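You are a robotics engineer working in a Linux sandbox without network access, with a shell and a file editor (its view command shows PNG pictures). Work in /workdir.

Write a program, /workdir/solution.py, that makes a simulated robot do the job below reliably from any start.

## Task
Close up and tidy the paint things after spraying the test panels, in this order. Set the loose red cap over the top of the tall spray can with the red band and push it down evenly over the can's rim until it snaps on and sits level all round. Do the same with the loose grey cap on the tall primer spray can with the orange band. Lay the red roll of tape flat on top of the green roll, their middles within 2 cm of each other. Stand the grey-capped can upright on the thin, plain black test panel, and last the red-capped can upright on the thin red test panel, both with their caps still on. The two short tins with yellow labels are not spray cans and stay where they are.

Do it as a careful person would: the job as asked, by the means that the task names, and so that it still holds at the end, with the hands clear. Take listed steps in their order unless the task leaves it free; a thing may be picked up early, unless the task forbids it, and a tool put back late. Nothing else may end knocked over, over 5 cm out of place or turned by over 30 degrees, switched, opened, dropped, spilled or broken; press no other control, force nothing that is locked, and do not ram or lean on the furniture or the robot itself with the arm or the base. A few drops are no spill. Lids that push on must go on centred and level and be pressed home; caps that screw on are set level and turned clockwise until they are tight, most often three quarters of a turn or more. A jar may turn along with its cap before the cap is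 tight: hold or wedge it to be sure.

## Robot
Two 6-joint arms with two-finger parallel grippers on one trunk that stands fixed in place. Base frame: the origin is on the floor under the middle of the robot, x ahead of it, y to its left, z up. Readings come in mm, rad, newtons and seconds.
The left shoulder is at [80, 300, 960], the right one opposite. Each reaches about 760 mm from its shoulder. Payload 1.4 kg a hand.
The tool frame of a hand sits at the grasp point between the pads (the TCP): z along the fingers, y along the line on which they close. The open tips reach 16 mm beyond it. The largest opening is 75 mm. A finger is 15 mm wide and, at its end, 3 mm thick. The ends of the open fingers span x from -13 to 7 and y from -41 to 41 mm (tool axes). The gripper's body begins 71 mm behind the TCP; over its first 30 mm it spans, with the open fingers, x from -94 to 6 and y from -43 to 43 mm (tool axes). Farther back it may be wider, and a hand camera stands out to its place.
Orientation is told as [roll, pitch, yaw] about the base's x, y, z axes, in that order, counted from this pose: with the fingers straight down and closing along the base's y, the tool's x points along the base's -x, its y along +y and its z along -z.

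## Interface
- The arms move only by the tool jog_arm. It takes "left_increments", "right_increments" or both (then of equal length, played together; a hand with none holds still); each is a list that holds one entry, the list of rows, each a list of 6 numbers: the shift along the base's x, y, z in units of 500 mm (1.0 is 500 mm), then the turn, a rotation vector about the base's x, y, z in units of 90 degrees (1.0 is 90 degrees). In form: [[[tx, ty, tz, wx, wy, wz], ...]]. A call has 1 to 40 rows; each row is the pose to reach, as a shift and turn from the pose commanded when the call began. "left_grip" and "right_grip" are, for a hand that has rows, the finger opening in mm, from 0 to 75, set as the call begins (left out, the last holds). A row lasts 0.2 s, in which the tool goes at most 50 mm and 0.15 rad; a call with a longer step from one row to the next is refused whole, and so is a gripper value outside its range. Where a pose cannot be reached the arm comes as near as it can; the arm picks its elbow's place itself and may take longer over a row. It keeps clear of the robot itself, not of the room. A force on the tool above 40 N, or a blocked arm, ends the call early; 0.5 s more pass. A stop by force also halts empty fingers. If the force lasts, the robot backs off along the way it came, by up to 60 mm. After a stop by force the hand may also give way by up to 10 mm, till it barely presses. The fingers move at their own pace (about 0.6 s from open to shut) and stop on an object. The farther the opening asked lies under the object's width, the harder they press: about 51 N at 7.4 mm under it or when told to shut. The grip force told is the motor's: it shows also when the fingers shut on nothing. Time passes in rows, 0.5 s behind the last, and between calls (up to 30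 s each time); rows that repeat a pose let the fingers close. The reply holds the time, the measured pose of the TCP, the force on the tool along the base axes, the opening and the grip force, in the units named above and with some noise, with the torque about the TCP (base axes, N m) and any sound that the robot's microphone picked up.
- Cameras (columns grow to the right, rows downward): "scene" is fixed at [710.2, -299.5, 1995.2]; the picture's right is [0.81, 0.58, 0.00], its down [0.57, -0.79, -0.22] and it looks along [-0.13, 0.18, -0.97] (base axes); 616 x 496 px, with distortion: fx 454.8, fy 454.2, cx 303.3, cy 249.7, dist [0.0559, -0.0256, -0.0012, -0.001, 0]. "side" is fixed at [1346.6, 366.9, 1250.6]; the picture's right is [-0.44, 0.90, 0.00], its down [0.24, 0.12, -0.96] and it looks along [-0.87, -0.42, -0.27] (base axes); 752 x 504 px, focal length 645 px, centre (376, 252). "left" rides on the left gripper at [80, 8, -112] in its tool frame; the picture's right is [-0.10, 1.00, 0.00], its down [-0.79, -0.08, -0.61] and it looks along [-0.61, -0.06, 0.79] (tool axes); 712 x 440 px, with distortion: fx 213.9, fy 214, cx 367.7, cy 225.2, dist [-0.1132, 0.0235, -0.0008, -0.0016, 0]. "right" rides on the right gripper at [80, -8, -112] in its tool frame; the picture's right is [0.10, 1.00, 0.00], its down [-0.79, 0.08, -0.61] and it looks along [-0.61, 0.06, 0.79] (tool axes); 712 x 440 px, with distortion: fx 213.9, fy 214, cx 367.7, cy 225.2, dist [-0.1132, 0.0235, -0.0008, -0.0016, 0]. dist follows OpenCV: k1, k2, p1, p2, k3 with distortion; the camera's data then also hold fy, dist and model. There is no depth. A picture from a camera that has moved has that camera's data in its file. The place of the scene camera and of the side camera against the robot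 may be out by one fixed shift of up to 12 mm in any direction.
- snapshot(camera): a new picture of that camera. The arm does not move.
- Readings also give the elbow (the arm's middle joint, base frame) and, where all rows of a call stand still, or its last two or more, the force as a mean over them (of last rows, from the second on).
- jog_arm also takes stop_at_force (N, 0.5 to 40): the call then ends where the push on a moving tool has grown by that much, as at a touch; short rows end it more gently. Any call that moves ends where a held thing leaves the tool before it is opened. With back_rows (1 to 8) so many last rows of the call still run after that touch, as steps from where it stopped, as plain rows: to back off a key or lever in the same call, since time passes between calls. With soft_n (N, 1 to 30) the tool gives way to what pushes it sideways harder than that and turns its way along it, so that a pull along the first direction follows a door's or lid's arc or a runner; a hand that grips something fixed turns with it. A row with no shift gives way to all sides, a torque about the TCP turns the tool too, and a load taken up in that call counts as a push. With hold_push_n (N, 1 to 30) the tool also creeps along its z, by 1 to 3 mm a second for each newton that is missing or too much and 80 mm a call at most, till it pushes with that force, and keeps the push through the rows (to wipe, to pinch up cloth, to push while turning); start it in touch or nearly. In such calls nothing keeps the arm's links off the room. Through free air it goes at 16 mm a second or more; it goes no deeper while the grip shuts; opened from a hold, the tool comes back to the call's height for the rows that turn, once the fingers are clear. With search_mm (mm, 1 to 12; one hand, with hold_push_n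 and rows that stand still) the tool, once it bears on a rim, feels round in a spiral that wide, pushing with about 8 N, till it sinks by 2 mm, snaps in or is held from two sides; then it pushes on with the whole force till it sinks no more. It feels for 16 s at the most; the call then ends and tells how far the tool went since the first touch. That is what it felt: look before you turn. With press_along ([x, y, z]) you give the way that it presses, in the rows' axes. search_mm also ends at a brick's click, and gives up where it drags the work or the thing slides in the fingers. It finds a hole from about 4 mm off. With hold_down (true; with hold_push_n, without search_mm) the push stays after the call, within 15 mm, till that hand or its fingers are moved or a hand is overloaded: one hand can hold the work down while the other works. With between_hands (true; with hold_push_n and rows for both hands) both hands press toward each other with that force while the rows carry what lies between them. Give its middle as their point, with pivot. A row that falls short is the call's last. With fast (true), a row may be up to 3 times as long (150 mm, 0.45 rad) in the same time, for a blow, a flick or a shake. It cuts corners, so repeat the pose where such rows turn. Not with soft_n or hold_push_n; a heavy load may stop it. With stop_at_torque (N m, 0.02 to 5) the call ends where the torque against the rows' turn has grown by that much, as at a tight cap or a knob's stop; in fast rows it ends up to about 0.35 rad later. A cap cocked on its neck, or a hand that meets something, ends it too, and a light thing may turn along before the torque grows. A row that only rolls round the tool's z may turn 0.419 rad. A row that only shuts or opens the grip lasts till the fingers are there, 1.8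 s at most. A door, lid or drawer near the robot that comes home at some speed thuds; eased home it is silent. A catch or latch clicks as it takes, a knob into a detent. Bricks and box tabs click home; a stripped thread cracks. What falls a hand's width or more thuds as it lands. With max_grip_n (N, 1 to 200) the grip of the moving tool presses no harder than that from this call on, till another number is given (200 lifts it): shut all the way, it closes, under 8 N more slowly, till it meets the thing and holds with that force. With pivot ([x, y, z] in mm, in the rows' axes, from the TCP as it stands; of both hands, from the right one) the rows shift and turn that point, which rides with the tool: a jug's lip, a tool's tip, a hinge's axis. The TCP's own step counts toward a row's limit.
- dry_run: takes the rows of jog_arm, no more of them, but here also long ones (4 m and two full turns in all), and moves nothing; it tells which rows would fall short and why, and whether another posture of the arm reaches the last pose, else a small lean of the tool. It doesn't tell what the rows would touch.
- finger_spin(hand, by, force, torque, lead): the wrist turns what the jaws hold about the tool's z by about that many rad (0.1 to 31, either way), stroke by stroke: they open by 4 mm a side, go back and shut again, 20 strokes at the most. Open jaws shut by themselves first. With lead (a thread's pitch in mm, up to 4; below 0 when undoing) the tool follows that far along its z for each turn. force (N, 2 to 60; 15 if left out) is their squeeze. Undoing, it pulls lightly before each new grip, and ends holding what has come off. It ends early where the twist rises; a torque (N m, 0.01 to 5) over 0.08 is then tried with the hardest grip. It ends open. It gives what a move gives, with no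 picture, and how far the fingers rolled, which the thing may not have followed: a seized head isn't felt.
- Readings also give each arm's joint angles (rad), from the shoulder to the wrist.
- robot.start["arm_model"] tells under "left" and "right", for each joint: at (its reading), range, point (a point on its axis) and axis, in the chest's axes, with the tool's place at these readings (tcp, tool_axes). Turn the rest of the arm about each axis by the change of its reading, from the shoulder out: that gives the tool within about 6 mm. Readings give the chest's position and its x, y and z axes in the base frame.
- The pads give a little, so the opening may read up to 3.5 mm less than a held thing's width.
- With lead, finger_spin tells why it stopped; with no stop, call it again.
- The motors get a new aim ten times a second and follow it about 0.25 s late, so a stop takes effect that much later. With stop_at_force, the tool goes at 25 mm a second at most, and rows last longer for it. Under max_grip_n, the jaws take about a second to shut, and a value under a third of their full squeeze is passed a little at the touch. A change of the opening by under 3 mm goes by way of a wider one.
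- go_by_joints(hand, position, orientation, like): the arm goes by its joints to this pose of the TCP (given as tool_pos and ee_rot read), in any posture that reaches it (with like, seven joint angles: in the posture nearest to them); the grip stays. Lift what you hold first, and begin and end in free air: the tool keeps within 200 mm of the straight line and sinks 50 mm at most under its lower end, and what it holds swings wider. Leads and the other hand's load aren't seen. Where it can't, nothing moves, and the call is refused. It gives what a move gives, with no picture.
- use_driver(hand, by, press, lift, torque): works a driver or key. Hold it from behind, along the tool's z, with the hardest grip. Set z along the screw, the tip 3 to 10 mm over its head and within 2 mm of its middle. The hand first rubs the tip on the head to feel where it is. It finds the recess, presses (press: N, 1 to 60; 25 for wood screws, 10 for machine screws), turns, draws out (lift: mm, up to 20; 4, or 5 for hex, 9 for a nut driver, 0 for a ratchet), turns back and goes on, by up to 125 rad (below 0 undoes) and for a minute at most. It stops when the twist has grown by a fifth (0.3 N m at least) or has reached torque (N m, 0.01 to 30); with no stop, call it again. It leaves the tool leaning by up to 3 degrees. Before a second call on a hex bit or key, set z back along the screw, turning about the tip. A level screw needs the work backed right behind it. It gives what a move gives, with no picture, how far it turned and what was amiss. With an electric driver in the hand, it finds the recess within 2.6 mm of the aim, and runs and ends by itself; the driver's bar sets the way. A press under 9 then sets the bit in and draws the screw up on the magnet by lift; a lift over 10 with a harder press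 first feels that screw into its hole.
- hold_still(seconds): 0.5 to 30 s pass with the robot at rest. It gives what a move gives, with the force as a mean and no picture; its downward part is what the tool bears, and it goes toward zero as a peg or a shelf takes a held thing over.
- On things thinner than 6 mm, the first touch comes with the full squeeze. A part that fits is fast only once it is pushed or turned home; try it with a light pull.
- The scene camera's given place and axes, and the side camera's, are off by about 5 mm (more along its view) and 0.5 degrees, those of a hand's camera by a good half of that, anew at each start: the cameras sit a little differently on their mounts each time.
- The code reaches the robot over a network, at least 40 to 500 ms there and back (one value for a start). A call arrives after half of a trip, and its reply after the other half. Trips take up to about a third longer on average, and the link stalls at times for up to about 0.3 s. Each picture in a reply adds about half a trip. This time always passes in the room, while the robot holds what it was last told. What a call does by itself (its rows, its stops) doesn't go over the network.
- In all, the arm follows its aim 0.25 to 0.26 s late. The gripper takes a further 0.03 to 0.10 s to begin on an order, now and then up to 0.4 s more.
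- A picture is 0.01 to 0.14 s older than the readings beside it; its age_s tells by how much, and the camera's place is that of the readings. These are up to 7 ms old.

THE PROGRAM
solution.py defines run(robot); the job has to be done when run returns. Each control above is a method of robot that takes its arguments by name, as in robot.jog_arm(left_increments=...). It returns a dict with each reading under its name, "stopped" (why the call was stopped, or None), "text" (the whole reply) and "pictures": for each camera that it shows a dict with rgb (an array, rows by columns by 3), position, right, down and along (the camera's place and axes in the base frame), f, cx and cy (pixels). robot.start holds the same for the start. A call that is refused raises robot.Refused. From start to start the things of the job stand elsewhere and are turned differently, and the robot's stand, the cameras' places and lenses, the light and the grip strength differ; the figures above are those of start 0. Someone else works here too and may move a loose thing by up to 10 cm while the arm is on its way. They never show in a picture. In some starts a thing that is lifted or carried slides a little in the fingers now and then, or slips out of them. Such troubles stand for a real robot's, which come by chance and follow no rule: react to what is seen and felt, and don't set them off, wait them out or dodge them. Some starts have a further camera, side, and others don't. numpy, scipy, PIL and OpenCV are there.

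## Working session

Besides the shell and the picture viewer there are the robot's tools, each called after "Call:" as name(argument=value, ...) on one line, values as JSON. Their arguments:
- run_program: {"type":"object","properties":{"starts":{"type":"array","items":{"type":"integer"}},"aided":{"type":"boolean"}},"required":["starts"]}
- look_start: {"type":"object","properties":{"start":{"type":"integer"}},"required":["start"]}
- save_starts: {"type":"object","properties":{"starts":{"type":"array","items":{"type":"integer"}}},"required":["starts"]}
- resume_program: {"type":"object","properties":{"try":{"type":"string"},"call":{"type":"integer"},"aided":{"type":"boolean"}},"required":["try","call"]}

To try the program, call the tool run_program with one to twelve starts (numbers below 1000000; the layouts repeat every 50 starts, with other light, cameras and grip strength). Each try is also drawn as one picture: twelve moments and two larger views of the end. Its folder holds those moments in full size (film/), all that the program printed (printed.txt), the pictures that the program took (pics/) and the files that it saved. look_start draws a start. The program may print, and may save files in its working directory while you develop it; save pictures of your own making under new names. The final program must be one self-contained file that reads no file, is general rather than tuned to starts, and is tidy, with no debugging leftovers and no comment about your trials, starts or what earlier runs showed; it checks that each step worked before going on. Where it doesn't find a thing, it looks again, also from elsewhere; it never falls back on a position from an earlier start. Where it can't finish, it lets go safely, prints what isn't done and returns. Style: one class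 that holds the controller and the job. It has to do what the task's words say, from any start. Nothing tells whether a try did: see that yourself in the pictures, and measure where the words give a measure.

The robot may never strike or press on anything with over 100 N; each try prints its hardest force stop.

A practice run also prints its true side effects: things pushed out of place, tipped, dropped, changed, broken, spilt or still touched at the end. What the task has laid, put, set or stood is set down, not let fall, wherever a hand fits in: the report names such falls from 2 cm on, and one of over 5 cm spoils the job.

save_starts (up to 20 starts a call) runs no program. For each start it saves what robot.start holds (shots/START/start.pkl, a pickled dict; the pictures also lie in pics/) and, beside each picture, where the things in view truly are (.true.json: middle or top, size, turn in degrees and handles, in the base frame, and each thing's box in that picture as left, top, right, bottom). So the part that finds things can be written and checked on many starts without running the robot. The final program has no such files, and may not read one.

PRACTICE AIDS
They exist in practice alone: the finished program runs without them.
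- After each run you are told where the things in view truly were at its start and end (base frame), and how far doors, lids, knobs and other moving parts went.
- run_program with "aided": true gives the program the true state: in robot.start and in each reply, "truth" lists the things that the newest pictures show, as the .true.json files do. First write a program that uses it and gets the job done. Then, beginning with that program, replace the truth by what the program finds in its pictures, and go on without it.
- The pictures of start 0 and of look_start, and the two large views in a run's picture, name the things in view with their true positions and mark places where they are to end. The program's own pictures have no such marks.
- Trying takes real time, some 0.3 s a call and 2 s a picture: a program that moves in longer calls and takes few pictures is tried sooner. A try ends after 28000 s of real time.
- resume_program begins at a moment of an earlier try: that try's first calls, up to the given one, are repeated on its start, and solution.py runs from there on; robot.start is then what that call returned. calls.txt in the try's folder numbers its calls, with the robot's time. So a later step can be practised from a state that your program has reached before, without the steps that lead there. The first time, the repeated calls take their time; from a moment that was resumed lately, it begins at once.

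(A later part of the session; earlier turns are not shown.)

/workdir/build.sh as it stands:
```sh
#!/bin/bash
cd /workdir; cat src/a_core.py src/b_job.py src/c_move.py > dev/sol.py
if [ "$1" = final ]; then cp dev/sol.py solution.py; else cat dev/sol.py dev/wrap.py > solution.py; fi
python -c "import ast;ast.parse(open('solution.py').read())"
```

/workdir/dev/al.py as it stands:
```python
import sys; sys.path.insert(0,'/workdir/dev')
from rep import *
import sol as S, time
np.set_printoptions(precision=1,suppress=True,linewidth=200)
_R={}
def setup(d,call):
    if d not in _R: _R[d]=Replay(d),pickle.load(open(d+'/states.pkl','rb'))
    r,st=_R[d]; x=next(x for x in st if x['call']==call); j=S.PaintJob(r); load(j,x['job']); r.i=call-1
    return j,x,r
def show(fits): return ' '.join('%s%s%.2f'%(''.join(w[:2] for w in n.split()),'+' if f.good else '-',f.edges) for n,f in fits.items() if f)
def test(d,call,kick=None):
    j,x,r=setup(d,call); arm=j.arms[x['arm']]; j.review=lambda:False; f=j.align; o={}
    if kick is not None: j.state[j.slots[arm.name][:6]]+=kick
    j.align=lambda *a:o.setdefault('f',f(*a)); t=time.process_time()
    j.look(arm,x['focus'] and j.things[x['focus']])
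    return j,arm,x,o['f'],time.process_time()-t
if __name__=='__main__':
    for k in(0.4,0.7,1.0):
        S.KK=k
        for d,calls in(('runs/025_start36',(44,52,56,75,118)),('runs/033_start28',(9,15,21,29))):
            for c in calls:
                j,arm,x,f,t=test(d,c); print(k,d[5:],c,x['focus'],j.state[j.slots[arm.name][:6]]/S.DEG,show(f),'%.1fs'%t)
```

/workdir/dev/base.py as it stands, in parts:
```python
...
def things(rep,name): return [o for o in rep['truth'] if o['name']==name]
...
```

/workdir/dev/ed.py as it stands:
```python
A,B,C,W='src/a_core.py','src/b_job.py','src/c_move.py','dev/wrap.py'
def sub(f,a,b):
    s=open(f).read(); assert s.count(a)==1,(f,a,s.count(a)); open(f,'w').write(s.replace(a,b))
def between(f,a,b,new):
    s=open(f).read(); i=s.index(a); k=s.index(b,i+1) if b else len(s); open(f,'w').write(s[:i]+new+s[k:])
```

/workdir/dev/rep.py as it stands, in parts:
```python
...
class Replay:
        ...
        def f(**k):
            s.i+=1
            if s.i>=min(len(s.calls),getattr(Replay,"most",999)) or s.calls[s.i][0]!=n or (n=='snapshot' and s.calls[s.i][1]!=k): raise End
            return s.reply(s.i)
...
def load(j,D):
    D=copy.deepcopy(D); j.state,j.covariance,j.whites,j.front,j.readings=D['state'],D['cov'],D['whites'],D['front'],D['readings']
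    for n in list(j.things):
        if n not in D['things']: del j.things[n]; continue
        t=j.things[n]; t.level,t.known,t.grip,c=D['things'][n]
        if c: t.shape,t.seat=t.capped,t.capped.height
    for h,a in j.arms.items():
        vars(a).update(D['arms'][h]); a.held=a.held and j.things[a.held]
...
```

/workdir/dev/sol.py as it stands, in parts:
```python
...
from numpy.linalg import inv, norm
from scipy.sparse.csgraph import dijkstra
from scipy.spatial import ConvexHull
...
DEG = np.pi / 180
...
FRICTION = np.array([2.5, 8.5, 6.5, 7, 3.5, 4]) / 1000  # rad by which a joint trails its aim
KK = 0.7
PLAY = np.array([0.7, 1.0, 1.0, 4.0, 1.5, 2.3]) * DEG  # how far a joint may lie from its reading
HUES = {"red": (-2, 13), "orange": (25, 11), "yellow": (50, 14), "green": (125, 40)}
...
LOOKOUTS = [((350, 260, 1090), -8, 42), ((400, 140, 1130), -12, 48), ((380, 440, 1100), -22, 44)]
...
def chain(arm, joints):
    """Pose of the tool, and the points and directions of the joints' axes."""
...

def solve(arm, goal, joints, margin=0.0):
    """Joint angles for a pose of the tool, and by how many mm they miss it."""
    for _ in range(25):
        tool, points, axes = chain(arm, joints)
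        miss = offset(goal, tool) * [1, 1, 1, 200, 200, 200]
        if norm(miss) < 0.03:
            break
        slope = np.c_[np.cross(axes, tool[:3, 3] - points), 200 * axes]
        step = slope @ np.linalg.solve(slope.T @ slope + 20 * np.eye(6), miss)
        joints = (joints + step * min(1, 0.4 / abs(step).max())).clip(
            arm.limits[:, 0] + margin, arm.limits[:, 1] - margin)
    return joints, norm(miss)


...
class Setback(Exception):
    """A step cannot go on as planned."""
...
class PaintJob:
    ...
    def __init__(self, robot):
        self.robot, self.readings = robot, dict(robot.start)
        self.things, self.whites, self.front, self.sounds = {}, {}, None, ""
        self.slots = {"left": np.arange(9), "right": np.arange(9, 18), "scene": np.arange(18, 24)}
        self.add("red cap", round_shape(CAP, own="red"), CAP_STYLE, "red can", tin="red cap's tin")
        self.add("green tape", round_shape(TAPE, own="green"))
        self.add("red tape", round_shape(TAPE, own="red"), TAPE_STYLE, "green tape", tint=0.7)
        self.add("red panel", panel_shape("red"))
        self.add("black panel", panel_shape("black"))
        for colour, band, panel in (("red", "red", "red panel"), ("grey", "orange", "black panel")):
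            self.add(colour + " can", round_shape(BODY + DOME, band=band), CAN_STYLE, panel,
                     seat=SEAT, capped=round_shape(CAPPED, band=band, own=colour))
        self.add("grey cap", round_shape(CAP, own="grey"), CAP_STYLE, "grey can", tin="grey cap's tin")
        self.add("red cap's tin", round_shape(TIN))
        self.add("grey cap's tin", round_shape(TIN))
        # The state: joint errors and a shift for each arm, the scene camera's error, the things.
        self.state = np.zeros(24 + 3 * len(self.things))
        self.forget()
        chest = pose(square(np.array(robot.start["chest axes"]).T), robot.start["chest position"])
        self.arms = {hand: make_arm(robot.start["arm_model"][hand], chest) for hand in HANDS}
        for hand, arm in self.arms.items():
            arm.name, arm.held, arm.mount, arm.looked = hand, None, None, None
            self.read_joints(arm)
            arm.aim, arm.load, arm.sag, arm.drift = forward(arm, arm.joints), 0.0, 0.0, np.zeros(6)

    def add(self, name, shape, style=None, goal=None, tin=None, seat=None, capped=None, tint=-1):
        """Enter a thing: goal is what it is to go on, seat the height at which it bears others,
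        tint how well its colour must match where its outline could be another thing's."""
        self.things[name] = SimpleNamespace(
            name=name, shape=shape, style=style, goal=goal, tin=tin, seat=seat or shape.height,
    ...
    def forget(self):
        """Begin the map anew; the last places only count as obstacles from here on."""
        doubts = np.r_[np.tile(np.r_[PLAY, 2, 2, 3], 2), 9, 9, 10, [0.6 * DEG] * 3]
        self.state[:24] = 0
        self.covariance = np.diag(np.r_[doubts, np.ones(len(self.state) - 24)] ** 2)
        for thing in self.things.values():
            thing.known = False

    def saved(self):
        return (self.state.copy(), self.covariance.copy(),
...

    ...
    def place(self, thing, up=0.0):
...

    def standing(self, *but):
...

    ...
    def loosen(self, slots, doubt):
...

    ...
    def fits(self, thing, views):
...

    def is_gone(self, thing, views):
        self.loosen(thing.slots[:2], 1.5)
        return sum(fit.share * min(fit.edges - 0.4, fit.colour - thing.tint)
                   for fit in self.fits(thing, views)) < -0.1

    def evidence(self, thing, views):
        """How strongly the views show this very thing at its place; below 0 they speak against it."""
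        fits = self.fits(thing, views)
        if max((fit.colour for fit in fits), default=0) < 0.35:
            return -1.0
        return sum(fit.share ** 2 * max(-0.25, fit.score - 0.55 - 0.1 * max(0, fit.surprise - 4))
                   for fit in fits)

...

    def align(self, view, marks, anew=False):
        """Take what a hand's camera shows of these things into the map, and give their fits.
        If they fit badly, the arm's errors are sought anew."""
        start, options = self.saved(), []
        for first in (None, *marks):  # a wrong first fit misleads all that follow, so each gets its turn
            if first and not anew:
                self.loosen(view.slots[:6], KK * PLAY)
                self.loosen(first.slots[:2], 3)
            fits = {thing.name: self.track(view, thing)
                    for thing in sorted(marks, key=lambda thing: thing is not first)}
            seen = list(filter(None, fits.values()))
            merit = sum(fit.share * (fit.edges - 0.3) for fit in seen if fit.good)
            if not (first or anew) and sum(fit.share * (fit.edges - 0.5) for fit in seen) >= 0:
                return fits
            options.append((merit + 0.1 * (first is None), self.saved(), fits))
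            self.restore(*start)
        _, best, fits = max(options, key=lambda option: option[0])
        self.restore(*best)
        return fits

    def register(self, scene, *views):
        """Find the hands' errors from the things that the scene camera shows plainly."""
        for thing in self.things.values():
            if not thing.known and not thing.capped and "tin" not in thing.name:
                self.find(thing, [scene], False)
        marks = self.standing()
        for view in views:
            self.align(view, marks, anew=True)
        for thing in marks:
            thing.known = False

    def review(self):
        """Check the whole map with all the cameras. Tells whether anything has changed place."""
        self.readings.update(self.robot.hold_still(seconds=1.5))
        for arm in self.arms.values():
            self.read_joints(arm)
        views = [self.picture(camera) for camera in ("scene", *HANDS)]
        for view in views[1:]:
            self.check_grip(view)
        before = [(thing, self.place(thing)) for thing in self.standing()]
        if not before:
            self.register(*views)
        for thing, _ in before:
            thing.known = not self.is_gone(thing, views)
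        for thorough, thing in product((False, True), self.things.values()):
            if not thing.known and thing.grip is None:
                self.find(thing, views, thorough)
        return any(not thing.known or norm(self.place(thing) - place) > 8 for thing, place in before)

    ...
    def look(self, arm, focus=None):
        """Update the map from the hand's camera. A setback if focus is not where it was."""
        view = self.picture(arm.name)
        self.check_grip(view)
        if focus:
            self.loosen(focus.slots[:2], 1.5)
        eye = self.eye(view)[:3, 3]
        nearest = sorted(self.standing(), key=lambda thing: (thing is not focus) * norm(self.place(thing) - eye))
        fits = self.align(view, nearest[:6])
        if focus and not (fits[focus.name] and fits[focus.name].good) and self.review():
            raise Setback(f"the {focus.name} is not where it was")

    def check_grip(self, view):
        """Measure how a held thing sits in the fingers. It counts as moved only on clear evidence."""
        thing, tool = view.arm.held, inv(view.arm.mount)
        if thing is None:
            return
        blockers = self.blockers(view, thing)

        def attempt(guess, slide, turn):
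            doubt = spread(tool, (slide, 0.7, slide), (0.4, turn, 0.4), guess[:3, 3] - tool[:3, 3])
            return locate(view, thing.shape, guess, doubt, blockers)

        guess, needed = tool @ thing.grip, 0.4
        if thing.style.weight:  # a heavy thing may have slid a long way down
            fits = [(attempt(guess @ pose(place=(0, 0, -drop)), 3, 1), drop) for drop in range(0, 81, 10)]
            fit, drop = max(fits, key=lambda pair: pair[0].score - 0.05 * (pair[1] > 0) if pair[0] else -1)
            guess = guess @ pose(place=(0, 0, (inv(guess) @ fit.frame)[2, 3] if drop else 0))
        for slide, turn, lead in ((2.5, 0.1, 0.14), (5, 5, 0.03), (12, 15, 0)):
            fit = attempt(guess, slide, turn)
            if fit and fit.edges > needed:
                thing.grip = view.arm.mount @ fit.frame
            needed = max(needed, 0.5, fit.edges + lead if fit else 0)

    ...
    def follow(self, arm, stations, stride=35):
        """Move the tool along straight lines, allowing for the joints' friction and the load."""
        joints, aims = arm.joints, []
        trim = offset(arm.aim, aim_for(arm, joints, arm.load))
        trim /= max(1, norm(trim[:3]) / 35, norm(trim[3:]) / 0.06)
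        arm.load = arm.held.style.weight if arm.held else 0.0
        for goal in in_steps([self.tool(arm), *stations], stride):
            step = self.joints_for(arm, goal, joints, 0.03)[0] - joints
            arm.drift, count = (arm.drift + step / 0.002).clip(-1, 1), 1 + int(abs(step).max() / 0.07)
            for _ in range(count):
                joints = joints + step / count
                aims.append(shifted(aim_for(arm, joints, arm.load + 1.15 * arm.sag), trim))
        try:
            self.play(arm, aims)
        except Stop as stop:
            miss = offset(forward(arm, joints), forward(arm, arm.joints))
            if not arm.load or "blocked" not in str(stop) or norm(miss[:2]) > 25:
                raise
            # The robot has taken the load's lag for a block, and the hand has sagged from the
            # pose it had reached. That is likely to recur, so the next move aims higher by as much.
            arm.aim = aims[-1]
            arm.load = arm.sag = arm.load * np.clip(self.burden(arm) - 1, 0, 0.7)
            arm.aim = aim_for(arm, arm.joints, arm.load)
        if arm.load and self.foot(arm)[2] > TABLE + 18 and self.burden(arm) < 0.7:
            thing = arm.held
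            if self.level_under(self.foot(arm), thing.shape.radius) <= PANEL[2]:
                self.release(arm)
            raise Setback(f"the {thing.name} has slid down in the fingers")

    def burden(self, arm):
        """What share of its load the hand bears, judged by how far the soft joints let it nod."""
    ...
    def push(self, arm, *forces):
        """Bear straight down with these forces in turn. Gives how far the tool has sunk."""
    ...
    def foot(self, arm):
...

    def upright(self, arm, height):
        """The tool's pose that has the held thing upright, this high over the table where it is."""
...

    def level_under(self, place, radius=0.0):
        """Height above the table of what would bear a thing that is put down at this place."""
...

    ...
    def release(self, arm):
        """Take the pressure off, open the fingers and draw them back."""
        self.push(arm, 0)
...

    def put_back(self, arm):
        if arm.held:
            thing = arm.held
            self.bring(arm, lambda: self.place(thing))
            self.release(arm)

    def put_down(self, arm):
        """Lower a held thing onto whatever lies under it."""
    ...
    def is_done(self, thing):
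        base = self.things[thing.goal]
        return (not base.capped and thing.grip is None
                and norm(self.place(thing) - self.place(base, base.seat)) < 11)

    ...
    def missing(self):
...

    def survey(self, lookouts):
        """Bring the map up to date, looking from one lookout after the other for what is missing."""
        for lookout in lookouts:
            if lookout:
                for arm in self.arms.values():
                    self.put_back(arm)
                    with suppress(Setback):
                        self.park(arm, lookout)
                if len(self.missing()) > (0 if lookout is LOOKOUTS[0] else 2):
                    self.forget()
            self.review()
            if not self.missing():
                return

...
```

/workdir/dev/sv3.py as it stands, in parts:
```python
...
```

```bash
cd /workdir; cp -r src src_v6; cat > /tmp/e.py <<'E'
from ed import *
sub(A,'''KK = 0.7
PLAY = np.array([0.7, 1.0, 1.0, 4.0, 1.5, 2.3]) * DEG''','''PLAY = np.array([0.8, 0.8, 0.8, 4.0, 1.7, 2.3]) * DEG''')
sub(A,'''def solve(arm, goal,''','''def arm_doubt(arm):
    """Covariance of the joints' errors and of the shift that makes up for them in the rest posture."""
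    tool, points, axes = chain(arm, arm.zero)
    slope = np.c_[np.cross(axes, tool[:3, 3] - points).T, np.eye(3)]
    return inv(np.diag(np.r_[PLAY, 40, 3, 10] ** -2) + slope.T @ slope / 3 ** 2)


def solve(arm, goal,''')
sub(A,'from scipy.sparse.csgraph','from scipy.linalg import block_diag\nfrom scipy.sparse.csgraph')
sub(B,'''        # The state: joint errors and a shift for each arm, the scene camera's error, the things.
        self.state = np.zeros(24 + 3 * len(self.things))
        self.forget()
''','')
sub(B,'''0.0, 0.0, np.zeros(6)

    def add''','''0.0, 0.0, np.zeros(6)
        # The state: joint errors and a shift for each arm, the scene camera's error, the things.
        self.state = np.zeros(24 + 3 * len(self.things))
        self.forget()

    def add''')
between(B,'        doubts = np.r_[np.tile','        for thing in self.things.values():\n            thing.known = False','''        self.state[:24] = 0
        self.covariance = block_diag(*map(arm_doubt, self.arms.values()),
                                     np.diag(np.r_[9, 9, 10, [0.6 * DEG] * 3] ** 2),
                                     np.eye(len(self.state) - 24))
''')
between(B,'    def align(','        for first in (None','''    def align(self, view, focus=None, anew=False):
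        """Take what a hand's camera shows of focus and the nearest things into the map, and give
        their fits. If they fit badly, the arm's errors are sought anew."""
        eye, start, options = self.eye(view)[:3, 3], self.saved(), []
        marks = sorted(self.standing(),
                       key=lambda thing: (thing is not focus) * norm(self.place(thing) - eye))[:6]
''')
sub(B,"self.loosen(view.slots[:6], KK * PLAY)","self.covariance[np.ix_(view.slots, view.slots)] += arm_doubt(view.arm) / 2")
sub(B,'''        marks = self.standing()
        for view in views:
            self.align(view, marks, anew=True)
        for thing in marks:
            thing.known = False
''','''        for view in views:
            self.align(view, anew=True)
        for thing in self.standing():
            thing.known = False
''')
sub(B,'''        for view in views[1:]:
            self.check_grip(view)
        before = [(thing, self.place(thing)) for thing in self.standing()]
''','''        before = [(thing, self.place(thing)) for thing in self.standing()]
        for view in views[1:]:
            self.check_grip(view)
            self.align(view)
''')
between(B,'        eye = self.eye(view)[:3, 3]\n        nearest','    def check_grip','''        seen = [name for name, fit in self.align(view, focus).items() if fit and fit.good]
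        if focus and focus.name not in seen and (len(seen) < 2 or self.review()):
            raise Setback(f"the {focus.name} is not seen where it was")

''')
E
PYTHONPATH=dev python /tmp/e.py; ./build.sh; git status 2>/dev/null | head -1; OMP_NUM_THREADS=1 timeout 550 python dev/sv3.py runs/021_start21 runs/025_start28 runs/022_start28 runs/025_start36 runs/021_start17 runs/025_start37 runs/021_start16 runs/025_start34 runs/021_start14 runs/025_start29
```

```text
021_start21 | 0.71  1 L72 | 1.43  0 L0 | 1.49  0 L0 | 1.62  1 L0 | 1.41  1 L0 | 0.65  0 L0 | 0.80  0 L0 | 1.32  1 L72 | 0.00  1 L0 | 0.00  1 L0 front-210 cpu65
025_start28 | 1.74  3 L72 | 1.44  2 L0 | 1.45  3 L0 | 1.69  2 L0 | 1.31  3 L0 | 0.68  0 L0 | 0.64  0 L0 | 1.07  2 L72 | 0.00  2 L0 | 0.00  3 L0 front-215 cpu74
022_start28 | 1.73  3 L72 | 1.44  2 L0 | 1.47  3 L0 | 1.70  2 L0 | 1.34  2 L0 | 0.70  0 L0 | 0.62  0 L0 | 1.04  2 L72 | 0.00  1 L0 | 0.00  2 L0 front-215 cpu74
025_start36 | 1.85  2 L72 | 1.55  2 L0 | 1.49  3 L0 | 1.55  4 L0 | 1.13  4 L0 | 0.82  1 L0 | 0.82  1 L0 | 1.09  6 L72 | 0.00  2 L0 | 0.00  3 L0 front-215 cpu75
021_start17 | 1.82  6 L72 | 1.07  1 L0 | 1.34  6 L0 | 1.37  6 L0 | 0.83  3 L0 | 0.95  3 L0 | 0.64  1 L0 | 0.55  2 L72 | 0.00  5 L0 | 0.00  1 L0 front-215 cpu63
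025_start37 | 1.26  3 L72 | 1.54  1 L0 | 1.50  2 L0 | 0.96  4 L0 | 1.32  0 L0 | 0.79  1 L0 | 0.71  1 L0 | 1.11  3 L72 | 0.00  3 L0 | 0.00  1 L0 front-210 cpu73
021_start16 | 1.39  4 L72 | 1.01  2 L0 | 1.30  4 L0 | 1.12  6 L0 | 1.34  4 L0 | 0.47  2 L0 | 0.63  1 L0 | 0.99  5 L72 | 0.00  5 L0 | 0.00  2 L0 front-205 cpu71
025_start34 | 1.07  1 L72 | 1.55  3 L0 | 0.99  4 L0 | 1.67  2 L0 | 1.50  4 L0 | 0.78  1 L0 | 0.75  1 L0 | 1.37  2 L72 | 0.00  1 L0 | 0.00  4 L0 front-220 cpu81
021_start14 | 1.85  3 L72 | 1.45  2 L0 | 1.48  3 L0 | 1.44  2 L0 | 0.82  2 L0 | 0.76  1 L0 | 0.80  1 L0 | 0.90  3 L72 | 0.00  2 L0 | 0.00  0 L0 front-215 cpu69
025_start29 | 1.47  3 L72 | 1.49  0 L0 | 1.39  1 L0 | 1.49  1 L0 | 1.13  0 L0 | 0.72  1 L0 | 0.66  1 L0 | 0.67  4 L72 | 0.00  1 L0 | 0.00  2 L0 front-205 cpu66
```

```bash
cd /workdir; cat > dev/fg.py <<'E'
"""review after forget at the last review of a run"""
import sys; sys.path.insert(0,'/workdir/dev')
from al import *
def one(d):
    st=pickle.load(open(d+'/states.pkl','rb')); x=[x for x in st if x['kind']=='review'][-1]
    j,x,r=setup(d,x['call']); P={n:j.place(t) for n,t in j.things.items()}; M={}; f=j.find
    def g(t,v,l): M[t.name]=f(t,v,l)
    j.find=g; j.forget(); t0=time.process_time(); j.review()
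    return d[5:]+' '.join('|%s%s %.2f %.0f'%(''.join(w[:2] for w in n.split()),'' if t.known else ' MISS',M.get(n,0),S.norm(j.place(t)-P[n])) for n,t in j.things.items())+' cpu %.0f'%(time.process_time()-t0)
if __name__=='__main__':
    from multiprocessing import Pool
    for o in Pool(2).imap(one,sys.argv[1:]): print(o,flush=True)
E
OMP_NUM_THREADS=1 timeout 570 python dev/fg.py runs/025_start{23,33,34,35,37,38,39,72}
```

```text
025_start23|grta MISS 0.20 0 |reta 1.44 20 |repa 0.62 7 |blpa MISS 0.20 0 |reca 0.77 8 |grca 0.43 6 |recati MISS 0.20 0 |grcati MISS 0.20 0 cpu 135
025_start33|grta MISS 0.20 0 |reta 1.44 23 |repa 0.70 14 |blpa MISS 0.20 0 |reca 0.66 19 |grca 0.40 15 |recati MISS 0.20 0 |grcati MISS 0.20 0 cpu 145
025_start34|grta MISS 0.20 0 |reta 1.45 20 |repa 0.55 12 |blpa MISS 0.20 0 |reca 1.00 13 |grca 0.24 8 |recati MISS 0.20 0 |grcati MISS 0.20 0 cpu 189
025_start35|grta 0.49 9 |reta MISS 0.20 21 |repa 0.87 8 |blpa MISS 0.20 0 |reca 0.89 7 |grca 0.42 11 |recati MISS 0.20 0 |grcati MISS 0.20 0 cpu 172
025_start37|grta 0.58 8 |reta 0.34 570 |repa 0.32 3 |blpa 0.23 8 |reca 0.83 7 |grca 0.44 9 |recati MISS 0.20 0 |grcati MISS 0.20 0 cpu 189
025_start38|grta MISS 0.20 0 |reta 1.32 20 |repa MISS 0.20 0 |blpa 0.41 887 |reca 0.77 12 |grca 0.48 7 |recati 0.27 10 |grcati 0.23 26 cpu 145
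```

```bash
cd /workdir; grep -h "" runs/0{21,22,25}_*/printed.txt | grep -v "Both cans" | sed 's/^[0-9]* //' | cut -c1-90 | sort | uniq -c | sort -rn | head -30; grep "moved\|not where" runs/0{1[5-9],2[0-5]}_*/printed.txt | cut -c1-120 | head -40
```

```text
     10 Setback: the left arm has no free way.
      9 Setback: there is no room or reach to move the grey can.
      8 Setback: the right hand cannot be lined up.
      6 Setback: the right arm stopped in row 6 (right hand): the arm was blocked; the commanded p
      6 Setback: the right arm stopped in row 4 (right hand): the arm was blocked; the commanded p
      5 Setback: the right arm stopped in row 5 (right hand): the arm was blocked; the commanded p
      5 Setback: the grey can has slid down in the fingers.
      4 Not done: the red can is not on the red panel.
      4 Not done: the grey can is not on the black panel.
      2 Setback: the red tape is not where it was.
      2 Setback: the left arm stopped in row 6 (left hand): the arm was blocked; the commanded pos
      2 Not done: the red tape is not on the green tape.
      2 Not done: the grey cap is not on the grey can.
      1 Setback: the right arm stopped in row 8 (right hand): the arm was blocked; the commanded p
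      1 Setback: the red can has slid down in the fingers.
      1 Setback: the grey cap is not where it was.
      1 Setback: something on the table has been moved.
      1 Not done: the red cap is not on the red can.
runs/015_start3/printed.txt:197 Setback: the red tape is not where it was.
runs/015_start3/printed.txt:377 Setback: something on the table has been moved.
runs/015_start3/printed.txt:421 Setback: something on the table has been moved.
runs/015_start3/printed.txt:462 Setback: something on the table has been moved.
runs/015_start3/printed.txt:812 Setback: something on the table has been moved.
runs/015_start7/printed.txt:238 Setback: something on the table has been moved.
runs/021_start18/printed.txt:199 Setback: the red tape is not where it was.
runs/022_start28/printed.txt:229 Setback: something on the table has been moved.
runs/025_start36/printed.txt:152 Setback: the grey cap is not where it was.
runs/025_start36/printed.txt:320 Setback: the red tape is not where it was.
```

```bash
cd /workdir; cat > /tmp/e.py <<'E'
from ed import *
between(B,'    def is_gone(','    def evidence(','''    def is_gone(self, thing, views):
        """Whether the views speak against a thing's place. What still bears another has stayed."""
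        self.loosen(thing.slots[:2], 1.5)
        support = sum(fit.share * min(fit.edges - 0.4, fit.colour - thing.tint)
                      for fit in self.fits(thing, views))
        return support < -0.1 and not any(
            other.level > thing.level and norm((self.place(other) - self.place(thing))[:2]) < 20
            for other in self.standing())

''')
sub(B,'''        for thing, _ in before:
            thing.known''','''        for thing in sorted(self.standing(), key=lambda thing: -thing.level):
            thing.known''')
sub(C,'''        return (not base.capped and thing.grip is None
''','''        return (thing.known and base.known and not base.capped and thing.grip is None
''')
sub(C,'''                if len(self.missing()) > (0 if lookout is LOOKOUTS[0] else 2):
''','''                if not self.begun and len(self.missing()) > (0 if lookout is LOOKOUTS[0] else 2):
''')
sub(C,'''        self.release(arm)
        self.look(arm, thing)
''','''        self.release(arm)
        self.begun = True
        self.look(arm, thing)
''')
sub(B,'''        self.things, self.whites, self.front, self.sounds = {}, {}, None, ""
''','''        self.things, self.whites, self.front, self.sounds, self.begun = {}, {}, None, "", False
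''')
sub(C,'''        if arm.held:
            with suppress(Stop):
                self.follow(arm, [self.upright(arm, self.level_under(self.foot(arm)))], 10)
            self.push(arm, 2)
''','''        if arm.held:
            with suppress(Setback):
                self.follow(arm, [self.upright(arm, self.level_under(self.foot(arm)))], 10)
        if arm.held:
            self.push(arm, 2)
''')
E
PYTHONPATH=dev python /tmp/e.py; ./build.sh; cp dev/sol.py dev/sol_v7.py
```

```text
(no output)
```

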